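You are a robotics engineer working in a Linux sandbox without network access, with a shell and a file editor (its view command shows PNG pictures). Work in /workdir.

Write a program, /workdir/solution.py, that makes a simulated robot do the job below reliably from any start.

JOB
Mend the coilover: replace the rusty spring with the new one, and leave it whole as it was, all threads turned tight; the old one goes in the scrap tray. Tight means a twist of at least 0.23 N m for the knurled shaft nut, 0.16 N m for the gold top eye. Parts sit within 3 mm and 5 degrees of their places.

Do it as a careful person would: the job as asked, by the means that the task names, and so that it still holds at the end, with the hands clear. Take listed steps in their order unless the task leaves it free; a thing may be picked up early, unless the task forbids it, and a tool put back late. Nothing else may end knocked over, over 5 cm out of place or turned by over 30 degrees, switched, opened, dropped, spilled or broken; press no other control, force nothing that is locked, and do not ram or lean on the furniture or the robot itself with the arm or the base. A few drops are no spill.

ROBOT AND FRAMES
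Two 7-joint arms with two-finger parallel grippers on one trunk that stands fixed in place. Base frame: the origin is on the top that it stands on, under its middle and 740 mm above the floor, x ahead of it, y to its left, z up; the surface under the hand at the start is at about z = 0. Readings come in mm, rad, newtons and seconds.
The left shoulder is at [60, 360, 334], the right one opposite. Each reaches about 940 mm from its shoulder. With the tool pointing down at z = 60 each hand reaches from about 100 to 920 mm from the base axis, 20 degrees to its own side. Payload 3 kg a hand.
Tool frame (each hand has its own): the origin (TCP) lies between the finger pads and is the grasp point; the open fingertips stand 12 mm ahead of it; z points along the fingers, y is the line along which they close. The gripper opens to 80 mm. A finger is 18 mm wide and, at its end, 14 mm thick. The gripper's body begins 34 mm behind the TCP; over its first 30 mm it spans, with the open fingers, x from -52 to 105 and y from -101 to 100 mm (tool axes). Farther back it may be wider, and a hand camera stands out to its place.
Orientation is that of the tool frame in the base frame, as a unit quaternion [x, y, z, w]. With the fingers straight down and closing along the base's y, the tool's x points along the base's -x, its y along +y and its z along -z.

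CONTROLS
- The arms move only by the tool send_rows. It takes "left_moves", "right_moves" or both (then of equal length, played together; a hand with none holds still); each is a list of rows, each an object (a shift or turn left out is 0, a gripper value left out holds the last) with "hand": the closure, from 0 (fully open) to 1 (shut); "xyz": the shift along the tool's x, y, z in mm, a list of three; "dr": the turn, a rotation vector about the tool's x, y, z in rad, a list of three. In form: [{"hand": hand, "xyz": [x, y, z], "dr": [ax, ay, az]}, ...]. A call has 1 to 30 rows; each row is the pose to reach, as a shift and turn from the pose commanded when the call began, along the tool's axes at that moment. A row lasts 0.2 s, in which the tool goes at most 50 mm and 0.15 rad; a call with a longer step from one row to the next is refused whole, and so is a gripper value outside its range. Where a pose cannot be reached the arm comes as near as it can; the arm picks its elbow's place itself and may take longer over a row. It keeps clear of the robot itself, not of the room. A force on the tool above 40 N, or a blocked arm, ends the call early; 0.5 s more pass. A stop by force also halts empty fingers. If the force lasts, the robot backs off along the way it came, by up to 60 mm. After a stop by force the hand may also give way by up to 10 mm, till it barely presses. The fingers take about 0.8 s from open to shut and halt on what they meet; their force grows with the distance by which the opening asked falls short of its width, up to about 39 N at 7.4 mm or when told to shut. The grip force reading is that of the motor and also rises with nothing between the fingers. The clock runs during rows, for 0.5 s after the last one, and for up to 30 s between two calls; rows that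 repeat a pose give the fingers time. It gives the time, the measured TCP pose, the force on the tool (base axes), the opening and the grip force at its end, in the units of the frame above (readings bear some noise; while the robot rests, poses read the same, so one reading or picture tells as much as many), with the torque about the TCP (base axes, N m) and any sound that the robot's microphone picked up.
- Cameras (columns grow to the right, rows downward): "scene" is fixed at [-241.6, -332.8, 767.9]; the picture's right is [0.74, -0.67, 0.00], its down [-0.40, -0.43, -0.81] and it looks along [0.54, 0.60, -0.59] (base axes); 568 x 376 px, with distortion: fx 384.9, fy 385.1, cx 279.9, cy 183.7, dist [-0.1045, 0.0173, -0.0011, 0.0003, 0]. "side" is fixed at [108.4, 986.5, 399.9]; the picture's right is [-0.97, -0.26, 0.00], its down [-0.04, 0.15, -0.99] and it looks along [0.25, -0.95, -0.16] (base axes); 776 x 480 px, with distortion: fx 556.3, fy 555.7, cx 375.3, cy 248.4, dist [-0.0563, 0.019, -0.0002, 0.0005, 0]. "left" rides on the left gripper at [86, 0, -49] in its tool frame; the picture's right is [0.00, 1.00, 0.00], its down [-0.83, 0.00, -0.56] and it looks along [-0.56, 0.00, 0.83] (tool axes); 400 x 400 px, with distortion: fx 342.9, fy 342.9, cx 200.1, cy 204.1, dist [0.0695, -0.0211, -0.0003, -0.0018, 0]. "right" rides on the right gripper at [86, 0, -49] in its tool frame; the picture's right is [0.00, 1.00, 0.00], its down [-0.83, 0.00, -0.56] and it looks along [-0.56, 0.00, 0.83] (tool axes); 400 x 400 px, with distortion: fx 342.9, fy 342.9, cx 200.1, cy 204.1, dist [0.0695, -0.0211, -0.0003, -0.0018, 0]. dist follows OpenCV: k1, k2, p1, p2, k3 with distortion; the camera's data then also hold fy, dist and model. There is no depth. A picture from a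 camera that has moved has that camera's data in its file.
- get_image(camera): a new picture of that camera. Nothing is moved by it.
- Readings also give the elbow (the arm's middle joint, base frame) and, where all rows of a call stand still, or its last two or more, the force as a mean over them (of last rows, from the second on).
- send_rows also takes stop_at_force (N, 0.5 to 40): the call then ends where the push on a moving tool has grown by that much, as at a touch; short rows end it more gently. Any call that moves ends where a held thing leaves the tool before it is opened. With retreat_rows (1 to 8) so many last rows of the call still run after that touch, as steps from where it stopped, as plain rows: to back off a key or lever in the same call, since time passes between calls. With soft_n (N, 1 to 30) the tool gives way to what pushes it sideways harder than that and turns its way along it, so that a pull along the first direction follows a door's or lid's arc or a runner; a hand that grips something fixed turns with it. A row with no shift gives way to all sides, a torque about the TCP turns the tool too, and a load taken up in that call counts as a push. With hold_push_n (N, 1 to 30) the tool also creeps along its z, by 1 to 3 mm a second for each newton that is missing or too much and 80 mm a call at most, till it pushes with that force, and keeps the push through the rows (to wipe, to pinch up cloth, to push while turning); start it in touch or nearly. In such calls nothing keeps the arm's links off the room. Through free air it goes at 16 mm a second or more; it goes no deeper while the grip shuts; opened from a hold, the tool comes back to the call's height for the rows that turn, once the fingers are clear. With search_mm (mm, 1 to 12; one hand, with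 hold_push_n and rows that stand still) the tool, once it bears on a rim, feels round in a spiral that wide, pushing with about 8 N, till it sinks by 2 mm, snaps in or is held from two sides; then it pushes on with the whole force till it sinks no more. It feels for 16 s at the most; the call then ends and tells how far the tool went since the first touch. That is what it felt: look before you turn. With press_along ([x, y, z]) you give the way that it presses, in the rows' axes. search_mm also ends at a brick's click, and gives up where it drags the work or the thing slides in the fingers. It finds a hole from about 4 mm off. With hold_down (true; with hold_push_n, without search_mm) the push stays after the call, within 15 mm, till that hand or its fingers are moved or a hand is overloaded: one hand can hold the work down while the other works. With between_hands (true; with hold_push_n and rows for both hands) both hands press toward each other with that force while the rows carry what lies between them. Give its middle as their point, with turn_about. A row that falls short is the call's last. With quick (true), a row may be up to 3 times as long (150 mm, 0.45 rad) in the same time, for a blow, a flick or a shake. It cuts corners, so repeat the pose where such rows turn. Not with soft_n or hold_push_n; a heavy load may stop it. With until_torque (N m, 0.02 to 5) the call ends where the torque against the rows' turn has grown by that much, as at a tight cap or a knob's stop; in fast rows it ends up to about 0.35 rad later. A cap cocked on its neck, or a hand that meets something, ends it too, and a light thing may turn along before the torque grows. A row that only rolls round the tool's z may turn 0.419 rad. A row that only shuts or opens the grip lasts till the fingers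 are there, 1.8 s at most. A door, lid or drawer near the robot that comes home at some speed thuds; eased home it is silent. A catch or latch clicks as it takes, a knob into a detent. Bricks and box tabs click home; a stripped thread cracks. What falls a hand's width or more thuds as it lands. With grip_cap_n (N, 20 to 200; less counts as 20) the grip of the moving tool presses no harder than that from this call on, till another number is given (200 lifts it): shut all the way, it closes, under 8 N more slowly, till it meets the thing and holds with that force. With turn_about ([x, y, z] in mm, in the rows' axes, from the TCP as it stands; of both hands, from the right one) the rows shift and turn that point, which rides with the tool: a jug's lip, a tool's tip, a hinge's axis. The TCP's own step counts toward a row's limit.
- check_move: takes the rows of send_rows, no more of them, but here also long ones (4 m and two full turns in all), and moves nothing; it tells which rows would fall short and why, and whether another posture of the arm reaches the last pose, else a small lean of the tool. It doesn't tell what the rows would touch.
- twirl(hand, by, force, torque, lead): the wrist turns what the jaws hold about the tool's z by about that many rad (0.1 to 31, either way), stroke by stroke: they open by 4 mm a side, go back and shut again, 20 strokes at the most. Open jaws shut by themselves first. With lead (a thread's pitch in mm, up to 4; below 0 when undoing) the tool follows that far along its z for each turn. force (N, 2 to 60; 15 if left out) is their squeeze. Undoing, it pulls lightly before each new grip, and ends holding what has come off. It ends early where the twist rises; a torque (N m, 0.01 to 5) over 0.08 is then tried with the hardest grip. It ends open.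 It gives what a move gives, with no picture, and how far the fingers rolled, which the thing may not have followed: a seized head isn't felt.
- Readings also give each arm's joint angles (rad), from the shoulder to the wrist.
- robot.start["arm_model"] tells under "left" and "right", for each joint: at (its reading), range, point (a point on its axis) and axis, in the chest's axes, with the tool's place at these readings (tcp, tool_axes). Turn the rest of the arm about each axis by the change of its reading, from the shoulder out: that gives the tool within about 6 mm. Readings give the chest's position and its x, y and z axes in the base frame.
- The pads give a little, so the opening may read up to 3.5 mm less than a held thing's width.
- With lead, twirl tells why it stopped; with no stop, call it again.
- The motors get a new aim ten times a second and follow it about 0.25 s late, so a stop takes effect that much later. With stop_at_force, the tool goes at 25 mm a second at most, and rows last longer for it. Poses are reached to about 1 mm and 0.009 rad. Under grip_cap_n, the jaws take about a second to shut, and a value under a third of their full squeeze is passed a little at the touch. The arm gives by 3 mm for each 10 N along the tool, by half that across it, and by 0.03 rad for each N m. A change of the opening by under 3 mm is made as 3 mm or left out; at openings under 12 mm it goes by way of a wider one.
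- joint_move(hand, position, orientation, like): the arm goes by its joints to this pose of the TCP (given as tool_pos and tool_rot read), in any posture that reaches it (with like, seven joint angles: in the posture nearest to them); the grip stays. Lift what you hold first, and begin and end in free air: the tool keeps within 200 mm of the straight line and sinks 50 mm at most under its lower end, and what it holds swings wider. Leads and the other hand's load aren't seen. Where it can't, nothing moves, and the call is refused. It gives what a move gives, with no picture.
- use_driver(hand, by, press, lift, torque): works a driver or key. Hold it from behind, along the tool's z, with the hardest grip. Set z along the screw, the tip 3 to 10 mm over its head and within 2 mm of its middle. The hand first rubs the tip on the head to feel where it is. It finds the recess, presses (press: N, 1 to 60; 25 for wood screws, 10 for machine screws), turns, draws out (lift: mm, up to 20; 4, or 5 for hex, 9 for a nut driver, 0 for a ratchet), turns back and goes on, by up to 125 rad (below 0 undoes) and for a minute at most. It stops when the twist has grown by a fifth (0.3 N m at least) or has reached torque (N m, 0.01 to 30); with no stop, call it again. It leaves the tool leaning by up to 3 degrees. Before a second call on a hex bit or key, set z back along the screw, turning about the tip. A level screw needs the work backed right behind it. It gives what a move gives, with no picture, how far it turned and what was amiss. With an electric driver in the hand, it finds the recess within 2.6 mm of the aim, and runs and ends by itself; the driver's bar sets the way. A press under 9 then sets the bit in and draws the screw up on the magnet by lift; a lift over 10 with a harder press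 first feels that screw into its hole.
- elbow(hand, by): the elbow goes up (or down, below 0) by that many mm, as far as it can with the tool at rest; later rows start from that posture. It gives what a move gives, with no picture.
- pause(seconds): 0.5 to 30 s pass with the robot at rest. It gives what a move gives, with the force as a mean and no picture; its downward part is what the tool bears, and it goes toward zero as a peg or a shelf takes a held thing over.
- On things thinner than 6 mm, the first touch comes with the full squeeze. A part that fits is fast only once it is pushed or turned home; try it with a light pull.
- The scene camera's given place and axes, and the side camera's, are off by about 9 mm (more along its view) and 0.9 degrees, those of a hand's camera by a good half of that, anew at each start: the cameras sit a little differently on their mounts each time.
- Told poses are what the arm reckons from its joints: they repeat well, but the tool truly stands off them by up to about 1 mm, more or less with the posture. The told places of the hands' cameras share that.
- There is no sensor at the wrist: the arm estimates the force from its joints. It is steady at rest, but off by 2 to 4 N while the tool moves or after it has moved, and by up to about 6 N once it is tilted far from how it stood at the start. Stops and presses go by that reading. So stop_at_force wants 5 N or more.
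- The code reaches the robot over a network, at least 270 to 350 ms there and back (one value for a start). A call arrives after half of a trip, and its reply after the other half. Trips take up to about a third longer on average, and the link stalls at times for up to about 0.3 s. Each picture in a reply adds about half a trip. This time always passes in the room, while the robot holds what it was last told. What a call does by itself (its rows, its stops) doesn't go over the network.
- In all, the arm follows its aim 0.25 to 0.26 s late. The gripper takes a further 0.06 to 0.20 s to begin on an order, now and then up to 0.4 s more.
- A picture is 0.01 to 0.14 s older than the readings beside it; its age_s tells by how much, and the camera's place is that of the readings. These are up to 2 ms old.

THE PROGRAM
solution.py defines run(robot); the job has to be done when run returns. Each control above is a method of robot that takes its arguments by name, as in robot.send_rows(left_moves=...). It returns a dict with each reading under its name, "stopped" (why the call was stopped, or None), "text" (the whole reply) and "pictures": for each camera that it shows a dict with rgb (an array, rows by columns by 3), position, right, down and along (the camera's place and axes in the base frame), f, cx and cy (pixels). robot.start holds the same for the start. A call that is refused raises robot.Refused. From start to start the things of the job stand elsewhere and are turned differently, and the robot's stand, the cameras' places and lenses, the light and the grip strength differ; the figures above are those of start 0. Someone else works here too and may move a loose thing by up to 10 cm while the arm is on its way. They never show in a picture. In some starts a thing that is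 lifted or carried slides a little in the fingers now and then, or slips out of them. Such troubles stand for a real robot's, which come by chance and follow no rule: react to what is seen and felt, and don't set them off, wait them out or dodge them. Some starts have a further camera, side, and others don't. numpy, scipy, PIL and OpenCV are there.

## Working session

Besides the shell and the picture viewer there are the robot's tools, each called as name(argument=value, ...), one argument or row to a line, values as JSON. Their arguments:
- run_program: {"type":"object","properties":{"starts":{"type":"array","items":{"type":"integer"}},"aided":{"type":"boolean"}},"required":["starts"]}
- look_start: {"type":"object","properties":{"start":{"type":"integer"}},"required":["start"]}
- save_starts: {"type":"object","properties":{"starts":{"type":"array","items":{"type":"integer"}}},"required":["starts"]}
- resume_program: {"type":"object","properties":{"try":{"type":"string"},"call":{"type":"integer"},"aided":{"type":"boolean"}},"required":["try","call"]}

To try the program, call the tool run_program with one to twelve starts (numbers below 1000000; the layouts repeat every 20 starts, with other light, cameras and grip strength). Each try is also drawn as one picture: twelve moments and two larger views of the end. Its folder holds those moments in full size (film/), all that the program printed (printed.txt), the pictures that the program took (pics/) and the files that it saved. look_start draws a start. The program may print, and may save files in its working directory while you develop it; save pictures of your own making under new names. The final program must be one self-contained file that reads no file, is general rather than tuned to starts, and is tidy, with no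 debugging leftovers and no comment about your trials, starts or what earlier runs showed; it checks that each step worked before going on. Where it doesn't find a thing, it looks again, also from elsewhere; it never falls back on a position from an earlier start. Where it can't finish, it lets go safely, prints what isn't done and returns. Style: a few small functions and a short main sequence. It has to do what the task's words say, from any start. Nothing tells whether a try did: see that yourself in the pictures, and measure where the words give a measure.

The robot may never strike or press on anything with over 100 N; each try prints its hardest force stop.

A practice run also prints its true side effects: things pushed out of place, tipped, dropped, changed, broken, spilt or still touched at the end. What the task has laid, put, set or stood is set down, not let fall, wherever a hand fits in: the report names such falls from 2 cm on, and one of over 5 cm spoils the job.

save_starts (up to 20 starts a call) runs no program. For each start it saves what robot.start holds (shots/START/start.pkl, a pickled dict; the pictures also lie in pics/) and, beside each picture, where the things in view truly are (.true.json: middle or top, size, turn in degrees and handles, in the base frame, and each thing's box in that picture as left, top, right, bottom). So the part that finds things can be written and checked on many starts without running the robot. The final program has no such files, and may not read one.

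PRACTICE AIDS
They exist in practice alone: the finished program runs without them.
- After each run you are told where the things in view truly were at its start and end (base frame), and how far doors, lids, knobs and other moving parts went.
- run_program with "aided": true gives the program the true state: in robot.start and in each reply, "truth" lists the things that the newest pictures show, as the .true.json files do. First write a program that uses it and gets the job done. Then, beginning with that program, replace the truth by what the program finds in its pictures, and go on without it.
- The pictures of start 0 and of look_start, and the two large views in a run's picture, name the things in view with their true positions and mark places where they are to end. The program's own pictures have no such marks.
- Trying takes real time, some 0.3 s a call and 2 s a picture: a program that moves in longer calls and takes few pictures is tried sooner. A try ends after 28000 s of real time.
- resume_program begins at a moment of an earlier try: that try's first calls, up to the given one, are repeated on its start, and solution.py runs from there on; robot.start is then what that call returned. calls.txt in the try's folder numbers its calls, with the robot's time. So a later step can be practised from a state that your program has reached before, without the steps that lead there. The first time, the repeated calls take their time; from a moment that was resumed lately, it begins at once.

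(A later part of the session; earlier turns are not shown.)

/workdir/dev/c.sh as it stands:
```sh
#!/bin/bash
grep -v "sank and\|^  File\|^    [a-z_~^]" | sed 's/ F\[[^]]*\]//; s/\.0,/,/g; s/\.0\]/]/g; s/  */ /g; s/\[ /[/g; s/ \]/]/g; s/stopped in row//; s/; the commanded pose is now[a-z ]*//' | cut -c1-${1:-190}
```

```bash
cd /workdir; tail -12 runs/044_start298/log.txt | dev/c.sh 420; grep -h "FAIL\|limit at" runs/044_start{280,283,285,287,290,291,294,295,297}/log.txt -A1 | dev/c.sh 170; echo; awk '/rusty tray/{c=1} c' runs/044_start286/log.txt | dev/c.sh 150 | head -70
```

```text
 run_down t1372 r293/0 [368.1 69.5 206.2] w29.1 M -0.27 [([368, 70, 197], -68, 0)] axis [368. 69.9]
289:29.1:0.10 285:29.1:-0.11 281:29.1:0.18 277:29.1:0.06 273:29.1:0.28 269:29.1:0.33 266:29.1:0.51 262:29.4:0.31 257:29.6:0.28 253:29.9:0.31 249:30.2:0.23 tighten t1384 r249/0 [367.7 70.1 206.] w30.2 M 0.23 [([368, 70, 197], -95, 0)] axis [368. 69.9]
look nut t1399 r0/0 0.74 [367.5 69. 197.] tilt 0 err [-0.5 -1. 0.] tt 0 
look eye t1417 r90/0 0.50 [280. 179.9 20.] tilt 0 err [0. -1.1 0.] tt 0 dh -4 
 plan eye damper () r266/0 > [368. 69.9 203.] 270/0
 pick t1436 r266/0 [281.2 179.1 27.7] w13.8 [([281, 181, 20], -95, 0)] dev 2 6
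 put t1443 r270/0 [368.3 70.7 236.1] w13.8 [([369, 73, 228], -90, 0)] dev 0 0
 start t1447 r181/0 [367.2 69.9 235.8] w13.8 M -0.1 [([368, 70, 228], -178, 0)] axis [368. 69.9]
 run_down t1525 r292/0 [367.8 70. 230.9] w13.8 M -0.18 [([368, 70, 223], -68, 0)] axis [368. 69.9]
289:13.8:-0.30 285:13.8:-0.13 281:13.8:-0.11 277:13.8:-0.02 272:13.8:-0.14 268:13.8:-0.11 264:13.8:-0.21 261:13.8:-0.18 257:13.8:-0.09 253:13.8:-0.21 248:13.8:-0.08 244:13.8:-0.01 241:13.8:0.00 237:13.8:-0.04 233:13.8:-0.01 229:13.8:0.08 225:13.8:0.15 221:13.8:0.35 217:14.0:0.41 214:14.8:0.42 210:15.9:0.88 tighten t1547 r210/0 [367.9 69.9 230.7] w15.9 M 0.88 [([368, 70, 223], -137, 0)] axis [368. 69.9]
look eye t1560 r0/0 0.52 [367.7 68.6 222.] tilt 0 err [-0.3 -1.4 -1.] tt 0 dh -4 
The coilover is mended.
 STOP t228 [419.7 -221.4 27.2]  9 (right hand): the force on the tool passed its limit at 40 N (the readings are from after the []
 put t228 r270/0 [419.7 -221.4 27.2] w13.6 [([420, -221, 20], -90, 0)] dev 9 10
--
 STOP t504 [300.5 -59.8 14.5]  8 (right hand): the force on the tool passed its limit at 40 N (the readings are from after the []
 put t504 r300/0 [300.5 -59.8 14.5] w51.0 [([301, -60, 6], -60, 0)] dev 1 0
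--
 FAIL [560. -180. 360.] 45/50 at t1010 l180/0 [399.6 359.3 454.1] w50.0 [0. -0.7 0. 2.4 -0. 1.4 0.] None
 put RAISED the arm did not get there t1010 l180/0 [399.6 359.3 454.1] w50.0 [([406, 360, 450], 44, 50)] dev 1 0
--
 FAIL [353.2 266. 479.8] 210/20 at t65 r196/21 [318.5 249.3 480.4] w79.9 [0.9 0.8 0.5 0.5 -0. 2.1 1.] None
new spring: the arm did not get there
--
 STOP t622 [519.7 -0.6 18.5]  9 (right hand): the force on the tool passed its limit at 40 N (the readings are from after the []
 put t622 r255/0 [519.7 -0.6 18.5] w52.7 [([520, 0, 6], -105, 0)] dev 1 3
--
 FAIL [300. 398.4 90.1] 45/35 at t68 r45/35 [300.1 398.6 280.3] w79.9 [1.4 0.6 -0.1 1.5 -0.5 0.5 -2.3] None
new spring: the arm did not get there
--
 STOP t467 [439.9 -59.4 14.3]  8 (right hand): the force on the tool passed its limit at 40 N (the readings are from after the []
 put t467 r285/0 [439.9 -59.4 14.3] w50.9 [([440, -59, 6], -75, 0)] dev 5 8
--
 FAIL [306.1 331.1 479.5] 165/20 at t63 r169/21 [299.5 302.9 479.2] w80.0 [1. 0.9 0.4 0.4 0.1 1.9 1.5] None
new spring: the arm did not get there
--
 STOP t1489 [280.4 23.8 209.6]  1 (right hand): the force on the tool passed its limit at 50 N (the readings are from after the []
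 pick t1489 r13/-25 [280.4 23.8 209.6] w9.9 [([215, 139, 5], -72, 0)] dev 0 2
--
 FAIL [316.2 11.3 121.5] 90/72 at t1029 r89/71 [319.1 3.6 118.7] w78.1 [0.7 0.2 -0. 2.7 2.2 1.1 0.2] None
red spring coupler: the arm did not get there
--
 STOP t566 [500.9 -59.4 14.1]  8 (right hand): the force on the tool passed its limit at 40 N (the readings are from after the []
 put t566 r270/0 [500.9 -59.4 14.1] w41.0 [([501, -60, 4], -90, 0)] dev 8 17

 plan rusty tray () r270/0 > [273.8 -94. 4.] 225/0
 pick t1283 r270/0 [179. 161.8 108.4] w49.4 [([179, 163, 101], -90, 0)] dev 7 20
 put t1292 r225/0 [274.7 -93.2 24.2] w49.4 [([276, -93, 17], -135, 0)] dev 3 2
look rusty t1309 r180/20 0.50 [274.1 -93.5 17.] tilt 0 err [-1.9 -0.5 0.] tt 0 
look new t1329 r330/0 0.54 [181.8 356.1 13.] tilt 0 err [-2.2 -0.9 0.] tt 0 
 plan new damper () None
look new t1335 r330/0 0.54 [181.3 356.3 13.] tilt 0 err [-2.7 -0.7 0.] tt 0 
 plan new table ([-7],) r150/50 > [440 -200 0] 120/50
 FAIL [181.3 356.3 90.] 150/50 at t1347 r150/50 [180.9 356.5 247.1] w73.4 [1.1 0.6 0.1 1.6 1. 1. 1.2] None
 pick RAISED the arm did not get there t1347 r150/50 [180.9 356.5 247.1] w73.4 [([184, 357, 13], -110, 0)] dev 0 1
new spring: the arm did not get there
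look new t1358 r300/0 0.51 [181.8 356.6 13.] tilt 0 err [-2.2 -0.4 0.] tt 0 
look coupler t1370 r90/72 0.65 [178.4 161.5 84.] tilt 0 err [-1.6 -0.5 0.] tt 0 
look new t1382 r330/0 0.53 [181.4 356.4 13.] tilt 0 err [-2.6 -0.6 0.] tt 0 
 plan new damper () None
look new t1388 r330/0 0.53 [181.8 356.2 13.] tilt 0 err [-2.2 -0.8 0.] tt 0 
 plan new table ([-7],) None
look new t1394 r330/0 0.55 [181.6 356.4 13.] tilt 0 err [-2.4 -0.6 0.] tt 0 
 plan new table ([-14],) None
new spring: there is no way to take it from where it lies
look new t1403 r300/0 0.49 [182.1 356.6 13.] tilt 0 err [-1.9 -0.4 0.] tt 0 
look coupler t1414 r90/72 0.65 [178.5 161.4 84.] tilt 0 err [-1.5 -0.6 0.] tt 0 
look new t1426 r330/0 0.54 [181.6 356.1 13.] tilt 0 err [-2.4 -0.9 0.] tt 0 
 plan new damper () None
look new t1432 r330/0 0.54 [181.6 356.4 13.] tilt 0 err [-2.4 -0.6 0.] tt 0 
 plan new table ([-7],) r150/50 > [440 -200 0] 120/50
 FAIL [181.6 356.4 90.] 150/50 at t1443 r150/50 [181.8 356.7 245.5] w73.0 [1.1 0.6 0.1 1.6 1. 1. 1.2] None
 pick RAISED the arm did not get there t1443 r150/50 [181.8 356.7 245.5] w73.0 [([184, 357, 13], -110, 0)] dev 1 2
new spring: the arm did not get there
look new t1454 r330/0 0.56 [181.6 356. 13.] tilt 0 err [-2.4 -1. 0.] tt 0 
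look coupler t1467 r90/72 0.64 [178.5 161.4 84.] tilt 0 err [-1.5 -0.6 0.] tt 0 
look new t1479 r330/0 0.53 [181.2 356.4 13.] tilt 0 err [-2.8 -0.6 0.] tt 0 
 plan new damper () None
look new t1484 r330/0 0.55 [181.6 356.2 13.] tilt 0 err [-2.4 -0.8 0.] tt 0 
 plan new table ([-7],) None
look new t1490 r330/0 0.53 [181.6 356.5 13.] tilt 0 err [-2.4 -0.5 0.] tt 0 
 plan new table ([-14],) None
new spring: there is no way to take it from where it lies
look new t1499 r300/0 0.52 [181.8 356.4 13.] tilt 0 err [-2.2 -0.6 0.] tt 0 
look coupler t1511 r90/72 0.66 [178.6 161.5 84.] tilt 0 err [-1.4 -0.5 0.] tt 0 
look new t1523 r330/0 0.55 [181.6 356. 13.] tilt 0 err [-2.4 -1. 0.] tt 0 
 plan new damper () None
look new t1529 r330/0 0.54 [181.5 356.2 13.] tilt 0 err [-2.5 -0.8 0.] tt 0 
 plan new table ([-7],) r150/50 > [440 -200 0] 120/50
 FAIL [181.5 356.2 90.] 150/50 at t1540 r150/50 [181.8 356.4 246.5] w73.0 [1.1 0.6 0.1 1.6 0.9 1. 1.2] None
 pick RAISED the arm did not get there t1540 r150/50 [181.8 356.4 246.5] w73.0 [([184, 357, 13], -110, 0)] dev 1 2
new spring: the arm did not get there
look new t1552 r300/0 0.50 [181.9 356.5 13.] tilt 0 err [-2.1 -0.5 0.] tt 0 
look coupler t1564 r90/72 0.66 [178.4 161.7 84.] tilt 0 err [-1.6 -0.3 0.] tt 0 
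look new t1576 r330/0 0.53 [181.8 356.4 13.] tilt 0 err [-2.2 -0.6 0.] tt 0 
 plan new damper () None
look new t1582 r330/0 0.54 [181.7 356. 13.] tilt 0 err [-2.3 -1. 0.] tt 0 
 plan new table ([-7],) None
look new t1588 r330/0 0.53 [181.6 356.5 13.] tilt 0 err [-2.4 -0.5 0.] tt 0 
 plan new table ([-14],) None
new spring: there is no way to take it from where it lies
look new t1597 r300/0 0.51 [181.7 356.7 13.] tilt 0 err [-2.3 -0.3 0.] tt 0 
look coupler t1609 r90/72 0.66 [178.4 161.4 84.] tilt 0 err [-1.6 -0.6 0.] tt 0 
look new t1621 r330/0 0.53 [181.5 356.4 13.] tilt 0 err [-2.5 -0.6 0.] tt 0 
 plan new damper () None
look new t1627 r330/0 0.55 [181.6 356.4 13.] tilt 0 err [-2.4 -0.6 0.] tt 0 
 plan new table ([-7],) r150/50 > [440 -200 0] 120/50
 FAIL [181.6 356.4 90.] 150/50 at t1637 r150/50 [181.6 356.4 246.] w73.0 [1.1 0.6 0.2 1.6 0.9 1. 1.2] None
 pick RAISED the arm did not get there t1637 r150/50 [181.6 356.4 246.] w73.0 [([184, 357, 13], -110, 0)] dev 0 2
new spring: the arm did not get there
look new t1649 r300/0 0.51 [181.8 356.6 13.] tilt 0 err [-2.2 -0.4 0.] tt 0 
look coupler t1661 r90/72 0.66 [178.5 161.5 84.] tilt 0 err [-1.5 -0.5 0.] tt 0 
look new t1673 r330/0 0.53 [181.6 356.1 13.] tilt 0 err [-2.4 -0.9 0.] tt 0 
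 plan new damper () None
look new t1679 r330/0 0.56 [181.7 356.3 13.] tilt 0 err [-2.3 -0.7 0.] tt 0 
```

```bash
cd /workdir; head -42 runs/044_start286/log.txt | dev/c.sh 150 | grep -v "^ undo\|^look.* 0 $" | head -40; grep "look new" runs/044_start286/log.txt | head -4 | dev/c.sh 120; grep -h "^289\|^28[0-9]:\|^29[0-9]:" runs/04[2-4]*/log.txt | grep ":13\.\|:14\." | awk '{n=0; for(i=1;i<=NF;i++) if ($i ~ /^[0-9]+:[0-9.]+:/) n++; printf "%d ", n}'
```

```text
survey t52 [316.8 169.4] err [-1.2 -0.6] tray [2.8 3.] new [2.2 -0.1] leaf [6.6 0.] side 90/72 tower [180 160] 90/72 cam [-2.2 -3. 2.2] [-1.8 0.1 0.5]
 plan eye table () r270/0 > [380 20 0] 330/0
 pick t199 r1/0 [317.2 169.9 252.1] w13.7 [([316, 170, 244], 1, 1)] dev 3 13
 put t207 r330/0 [380.5 20.7 27.2] w13.7 [([380, 21, 20], -29, 0)] dev 6 11
look eye t225 r120/0 0.49 [378.2 20.5 20.] tilt 0 err [-1.8 -0.5 0.] tt 0 dh -4 
 plan nut table () r270/0 > [460 -40 0] 300/0
 pick t392 r0/0 [317.8 169.7 237.8] w29.0 [([318, 170, 229], 1, 1)] dev 2 8
 put t401 r300/0 [459.9 -39.4 13.5] w29.0 [([460, -39, 5], -60, 0)] dev 4 8
 plan perch table () r270/0 > [400 -120 0] 210/0
 pick t453 r270/0 [317.4 170. 237.5] w51.1 [([318, 170, 229], -90, 0)] dev 1 5
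 put t462 r210/0 [399.5 -118.2 14.1] w51.1 [([399, -119, 6], -150, 0)] dev 24 31
 plan washer table () r270/0 > [540 -40 0] 240/0
 pick t514 r270/0 [317.9 170. 238.3] w41.2 [([318, 170, 229], -90, 0)] dev 2 5
 put t522 r240/0 [539.2 -38.9 14.7] w40.8 [([539, -40, 4], -115, 0)] dev 18 44
 plan seat table () r270/0 > [500 -120 0] 240/0
 pick t576 r270/0 [318.2 168.9 242.6] w52.9 [([318, 170, 231], -90, 0)] dev 2 6
 put t585 r240/0 [501.7 -120.1 17.4] w52.9 [([502, -120, 6], -120, 0)] dev 23 44
 plan main tower () r90/72 > [180 160 0] 90/72
 pick t636 r89/72 [316.2 165.2 293.6] w52.2 [([317, 170, 263], -90, 0)] dev 0 0
 STOP t638 [180.5 155. 298.4]  4 (right hand): the held thing left the tool['heard: thud']
 put RAISED it slipped out of the fingers t638 r90/72 [180.5 155. 298.4] w0.0 [([324, 447, 42], 57, 121)] dev 0 2
yellow main spring: it slipped out of the fingers
look main t648 r90/72 0.00 [165.6 147.7 40.] tilt 0 err [-158.4 -299.3 -2.] tt 121 BAD
look main t671 r270/0 0.46 [321.2 460. 25.7] tilt 89 err [-2.8 13. -16.3] tt 121 BAD
 plan main tower () l273/35 > [200 260 0] 270/-55
 JOINT r clear False [436.5 -755.7 496.7] 153/-2 from 270/0 
 pick t700 l273/35 [319.6 492.8 25.3] w50.4 [([322, 447, 42], 57, 121)] dev 0 1
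 put t716 l270/-55 [198.9 259.8 70.9] w50.4 [([315, 418, 40], 178, 180)] dev 0 3
look main t739 r345/0 0.03 [270. 178.8 22.4] tilt 61 err [-45. -239.2 -17.6] tt 180 BAD
look new t71 r15/0 0.64 [291.5 331. 13.] tilt 0 err [-1.5 -1. 0.] tt 0 
look new t851 r255/0 0.32 [196.5 351.8 29.] tilt 67 err [12.5 -5.2 16.] tt 0 BAD
look new t866 r0/0 0.51 [183.5 356.4 13.] tilt 0 err [-0.5 -0.6 0.] tt 0 
look new t873 r300/0 0.54 [181.5 356.3 13.] tilt 0 err [-2.5 -0.7 0.] tt 0 
9 10 9 9 10 10 9 10 9 9 9 10 10 10 9 9 9 10 10 10 9 10 9 9 9 10 9 9 10 9 9 9 10 21 
```

```bash
cd /workdir; awk '/look main t739/{c=1} /look coupler/{c=0} c' runs/044_start286/log.txt | dev/c.sh 150 | head -50
```

```text
look main t739 r345/0 0.03 [270. 178.8 22.4] tilt 61 err [-45. -239.2 -17.6] tt 180 BAD
look main t769 r120/35 0.74 [313.1 418.3 40.] tilt 0 err [-1.9 0.3 0.] tt 180 
 plan main tower () r45/35 > [180. 160. 0.] 30/35
 FAIL [313.1 418.3 208.] 45/35 at t784 r45/35 [314.1 418.4 250.2] w73.0 [1.4 0.7 -0.1 1.4 -0.4 0.5 -2.3] None
 pick RAISED the arm did not get there t784 r45/35 [314.1 418.4 250.2] w73.0 [([315, 418, 40], 178, 180)] dev 2 4
yellow main spring: the arm did not get there
look main t802 r120/35 0.73 [313.4 418.9 40.] tilt 0 err [-1.6 0.9 0.] tt 180 
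 plan main tower () None
look new t851 r255/0 0.32 [196.5 351.8 29.] tilt 67 err [12.5 -5.2 16.] tt 0 BAD
look new t866 r0/0 0.51 [183.5 356.4 13.] tilt 0 err [-0.5 -0.6 0.] tt 0 
look new t873 r300/0 0.54 [181.5 356.3 13.] tilt 0 err [-2.5 -0.7 0.] tt 0 
 plan new table () None
look main t885 r120/35 0.75 [313.4 418.8 40.] tilt 0 err [-1.6 0.8 0.] tt 180 
 plan main table ([-7],) r90/20 > [420 -220 0] 270/20
 pick t911 r90/20 [313.6 418.1 72.] w52.3 [([314, 418, 40], 178, 180)] dev 6 13
 put t924 r270/20 [420.4 -218. 73.5] w51.4 [([420, -219, 40], -10, 179)] dev 0 1
look main t942 r15/0 0.74 [419.1 -218.9 40.] tilt 0 err None None 
 plan main tower () r270/0 > [180. 160. 0.] 270/0
 pick t962 r270/0 [419.4 -219. 72.2] w51.6 [([419, -218, 40], -10, 180)] dev 9 15
 STOP t963 [417.8 -218.6 222.6]  5 (right hand): the held thing left the tool[]
 put RAISED it slipped out of the fingers t963 r270/0 [417.8 -218.6 222.6] w8.8 [([527, -178, 26], 115, 90)] dev 8 27
yellow main spring: it slipped out of the fingers
look main t981 r90/0 0.11 [502.1 -259.1 25.7] tilt 90 err [-42.9 -41.1 -0.3] tt 90 BAD
look main t1015 r90/0 0.55 [543.7 -218.9 25.7] tilt 90 err [-1.3 -0.9 -0.3] tt 90 
 plan main tower () r202/-15 > [540 -220 0] 270/75
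 pick t1040 r202/-15 [517.1 -230.6 29.5] w51.1 [([545, -219, 26], 113, 90)] dev 4 0
 put t1056 r270/75 [539.5 -216.8 73.1] w50.8 [([539, -223, 41], 165, 3)] dev 1 4
look main t1077 r90/0 0.69 [536.5 -223.8 40.] tilt 0 err [-1.5 -0.8 0.] tt 0 
 plan main tower () r270/0 > [180. 160. 0.] 270/0
 pick t1101 r270/0 [537.3 -224.4 72.5] w50.8 [([537, -223, 40], 164, 0)] dev 1 0
 put t1112 r270/0 [180.4 159.5 72.4] w50.8 [([181, 161, 40], 164, 0)] dev 27 71
look main t1126 r90/72 0.75 [179.3 160.5 40.] tilt 0 err [-1.7 -0.5 0.] tt 0 
```

```bash
cd /workdir; grep -h "FAIL" runs/03[69]*/log.txt runs/04[0-4]*/log.txt | sed 's/ F\[[^]]*\]//; s/  */ /g; s/\[ /[/g; s/ \]/]/g; s/\.[0-9]* \([0-9-]\)/&/g' | python3 -c "
import sys,re
seen=set()
for l in sys.stdin:
    m=re.match(r'\s*FAIL \[(.*?)\] (\S+) at t\d+ (\S+) \[(.*?)\] w\S+ \[(.*?)\]',l)
    if not m: continue
    a=[round(float(x)) for x in m[1].split()]; b=[round(float(x)) for x in m[4].split()]
    k=(a[0]//30,a[1]//30,m[2])
    if k in seen: continue
    seen.add(k); print(a,m[2],'at',m[3],b,m[5])
"
```

```text
[492, 436, 86] 355/50 at l354/50 [492, 437, 221] 1.2 -0.4 -1.5 3. -0.1 -0.6 -3.6
[343, 218, 97] 190/35 at r190/35 [345, 219, 195] 0.9 0.7 0.1 1.4 0.4 1.5 0.7
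[260, 300, 360] 225/20 at r0/20 [338, 334, 361] 1.3 0.6 -0.1 1.2 -0.3 1.3 -1.8
[304, 101, 183] 30/60 at l31/61 [304, 100, 206] 1. -0.1 0.2 2.7 -1.1 1.2 -0.6
[368, 120, 234] 270/0 at r270/0 [370, 119, 243] 2.9 -1. -1.6 2. -1. 1.3 0.1
[318, 169, 276] 180/0 at r129/0 [386, 60, 276] -0.3 1.7 2. 2.1 -1.5 2. -3.6
[235, 358, 97] 135/20 at r135/20 [235, 358, 278] 1.2 0.6 0.1 1.5 0.3 1. 1.9
[240, -60, 18] 165/-16 at r240/0 [229, 51, 275] 1.1 -0.2 0.1 2.5 0. 0.9 0.1
[277, 354, 275] 90/0 at r55/0 [276, 354, 275] 1. 0.7 0.4 1.2 -0.3 1.3 -2.7
[277, 354, 275] 15/0 at r253/0 [277, 354, 274] 0.8 0.8 0.8 1.1 -0.6 1.4 0.2
[264, 369, 275] 150/0 at r185/0 [273, 366, 274] 1.4 0.8 -0.2 1.1 0.1 1.3 1.1
[277, 354, 101] 255/0 at r255/0 [277, 354, 271] 1.3 0.7 0. 1.2 -0. 1.2 -0.
[264, 370, 101] 225/0 at r225/0 [264, 370, 295] 1.3 0.8 -0. 1. 0. 1.3 0.5
[560, -320, 360] 315/0 at r153/-2 [437, -756, 497] 0.8 -0.5 -1.3 1.7 -0.4 1.5 -0.
[561, -320, 360] 210/0 at r90/72 [401, -195, 360] 0.4 -0.6 -0.4 2.8 1.2 1.2 1.
[552, -287, 360] 285/35 at r90/72 [401, -194, 420] 0.4 -0.7 -0.4 2.7 1.1 1.2 1.1
[561, -321, 360] 180/0 at r90/71 [401, -196, 360] 0.4 -0.6 -0.4 2.8 1.2 1.2 1.
[518, -296, 360] 150/0 at r345/35 [528, -313, 360] 0.1 -0.5 0. 2.7 -0.5 0.4 -2.4
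[562, -321, 360] 345/20 at r345/35 [528, -313, 421] 0.2 -0.5 -0. 2.6 -0.4 0.6 -2.4
[561, -320, 360] 15/20 at r210/0 [454, -382, 360] -0. -0.5 -0. 2.5 -0. 1.1 -0.6
[536, -277, 360] 120/0 at r210/0 [454, -382, 420] -0. -0.5 -0. 2.4 -0. 1.3 -0.6
[401, -138, 360] 270/20 at r60/20 [561, -320, 360] -0. -0.2 0. 2.3 0.4 0.9 1.9
[401, -138, 360] 240/20 at r60/20 [559, -321, 359] -0. -0.2 0. 2.3 0.4 0.9 1.9
[401, -138, 360] 300/20 at r60/20 [562, -317, 360] -0. -0.2 0. 2.3 0.4 0.9 1.9
[401, -138, 360] 210/20 at r60/20 [559, -316, 360] -0. -0.2 0. 2.3 0.4 0.9 1.9
[401, -138, 360] 330/20 at r60/20 [557, -318, 360] -0. -0.3 0. 2.3 0.4 0.9 1.9
[401, -138, 275] 180/0 at r234/0 [491, -246, 275] 1.1 -0.3 -0.8 2.5 -0.3 0.9 -0.5
[491, -246, 360] 234/0 at r234/0 [491, -246, 278] 1.1 -0.3 -0.8 2.5 -0.3 0.9 -0.5
[268, -35, 198] 90/72 at r45/0 [396, -25, 162] 1.6 0.1 -0.8 2.5 0.2 0.6 -3.3
[590, -130, 196] 120/72 at r120/72 [588, -129, 180] 0.4 0.7 -0.3 1.8 1.2 1.7 0.6
[400, -380, 50] 0/50 at l0/50 [400, -380, 210] 1.4 0.9 -0.2 1.1 -0.8 1. -1.4
[500, -360, 360] 270/0 at r153/-2 [436, -756, 497] 0.8 -0.5 -1.3 1.7 -0.4 1.5 -0.
[500, -360, 360] 345/0 at r153/-2 [437, -756, 556] 0.9 -0.4 -1.4 1.5 -0.4 1.7 -0.1
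[500, -360, 360] 90/0 at r153/-2 [437, -756, 616] 1.1 -0.4 -1.6 1.2 -0.4 1.9 -0.1
[500, -360, 360] 300/0 at r153/-2 [436, -757, 676] 1.6 -0.5 -1.8 0.7 -0.5 2.1 -0.1
[500, -360, 360] 135/0 at r153/-2 [437, -757, 687] 1.9 -0.6 -2. 0.4 -0.7 2.3 -0.2
[500, -360, 360] 210/0 at r30/35 [469, -377, 360] -0.2 -0.7 0.1 2.8 0.7 0.6 2.
[500, -360, 360] 165/0 at r30/35 [470, -378, 420] -0.4 -0.7 0.2 2.7 0.8 0.9 2.
[470, -343, 360] 330/35 at r30/35 [470, -378, 480] -0.6 -0.8 0.3 2.5 0.8 1.1 2.
[500, -324, 360] 270/35 at r30/35 [470, -378, 540] -0.7 -0.8 0.3 2.4 0.8 1.2 2.1
[447, -67, 360] 120/72 at r270/0 [500, -483, 360] -0.2 -0.3 -0. 2.3 -0. 1.1 -1.8
[241, 319, 481] 210/20 at r196/21 [258, 278, 480] 1. 0.8 0.5 0.5 -0. 2.1 1.1
[420, 230, 480] 180/22 at r180/22 [419, 201, 479] 0.8 0.8 0.3 0.5 0.1 2.1 1.1
[232, 16, 122] 105/72 at r105/72 [228, 12, 118] 0.8 0.2 0. 2.8 2. 1.2 0.2
[162, 144, 302] 90/0 at r108/0 [165, 135, 300] -0.2 -0.7 1.4 2.2 0.7 1.2 2.1
[318, 171, 275] 269/0 at r269/0 [320, 170, 269] 0.7 0.2 0.4 2. -0.1 1. -0.4
[318, -99, 360] 90/20 at r90/20 [318, -99, 130] 2. -1. -1.7 2.8 -1.5 0.7 -3.1
[519, 101, 26] 270/0 at r270/-1 [525, 104, 35] 0.7 0.8 0.1 1.8 -0.1 0.6 -0.7
[525, 104, 275] 270/-1 at r270/0 [521, 104, 266] 0.7 0.4 0.1 1.7 -0.1 1. -0.7
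[436, -756, 497] 153/-2 at r315/20 [542, 84, 359] 0.9 0.3 -0. 1.6 -0.4 1.3 -1.4
[521, 110, 32] 62/50 at l62/49 [520, 104, 36] 0.1 0.8 0.7 2. -1.4 1.4 -0.4
[524, 171, 360] 300/35 at r180/0 [399, -360, 454] 0. -0.7 -0. 2.4 -0. 1.4 0.
[368, 220, 275] 271/0 at r270/0 [374, 217, 269] 1.1 0.4 -0. 1.7 0. 1. -0.5
[161, 21, 98] 157/0 at r157/0 [159, 22, 131] 2.8 -1.7 -1.5 2.6 -1.6 1.7 -3.6
[313, 330, 480] 180/20 at r180/21 [298, 284, 479] 1. 0.8 0.3 0.5 0.1 2. 1.3
[560, -180, 360] 45/50 at l180/0 [400, 359, 454] 0. -0.7 0. 2.4 -0. 1.4 0.
[353, 266, 480] 210/20 at r196/21 [318, 249, 480] 0.9 0.8 0.5 0.5 -0. 2.1 1.
[313, 418, 208] 45/35 at r45/35 [314, 418, 250] 1.4 0.7 -0.1 1.4 -0.4 0.5 -2.3
[181, 356, 90] 150/50 at r150/50 [181, 356, 247] 1.1 0.6 0.1 1.6 1. 1. 1.2
[306, 331, 480] 165/20 at r169/21 [300, 303, 479] 1. 0.9 0.4 0.4 0.1 1.9 1.5
[316, 11, 122] 90/72 at r89/71 [319, 4, 119] 0.7 0.2 -0. 2.7 2.2 1.1 0.2
```

```bash
cd /workdir && ls && wc -l src/*
```

```text
__pycache__
build.sh
dev
m.png
m_scene.png
pics
runs
shots
solution.py
src
src_v1
src_v2
src_v3
src_v4
start0
z0.png
  200 src/a_parts.py
  227 src/b_view.py
  188 src/c_arm.py
  207 src/d_bench.py
  316 src/e_job.py
 1138 total
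```

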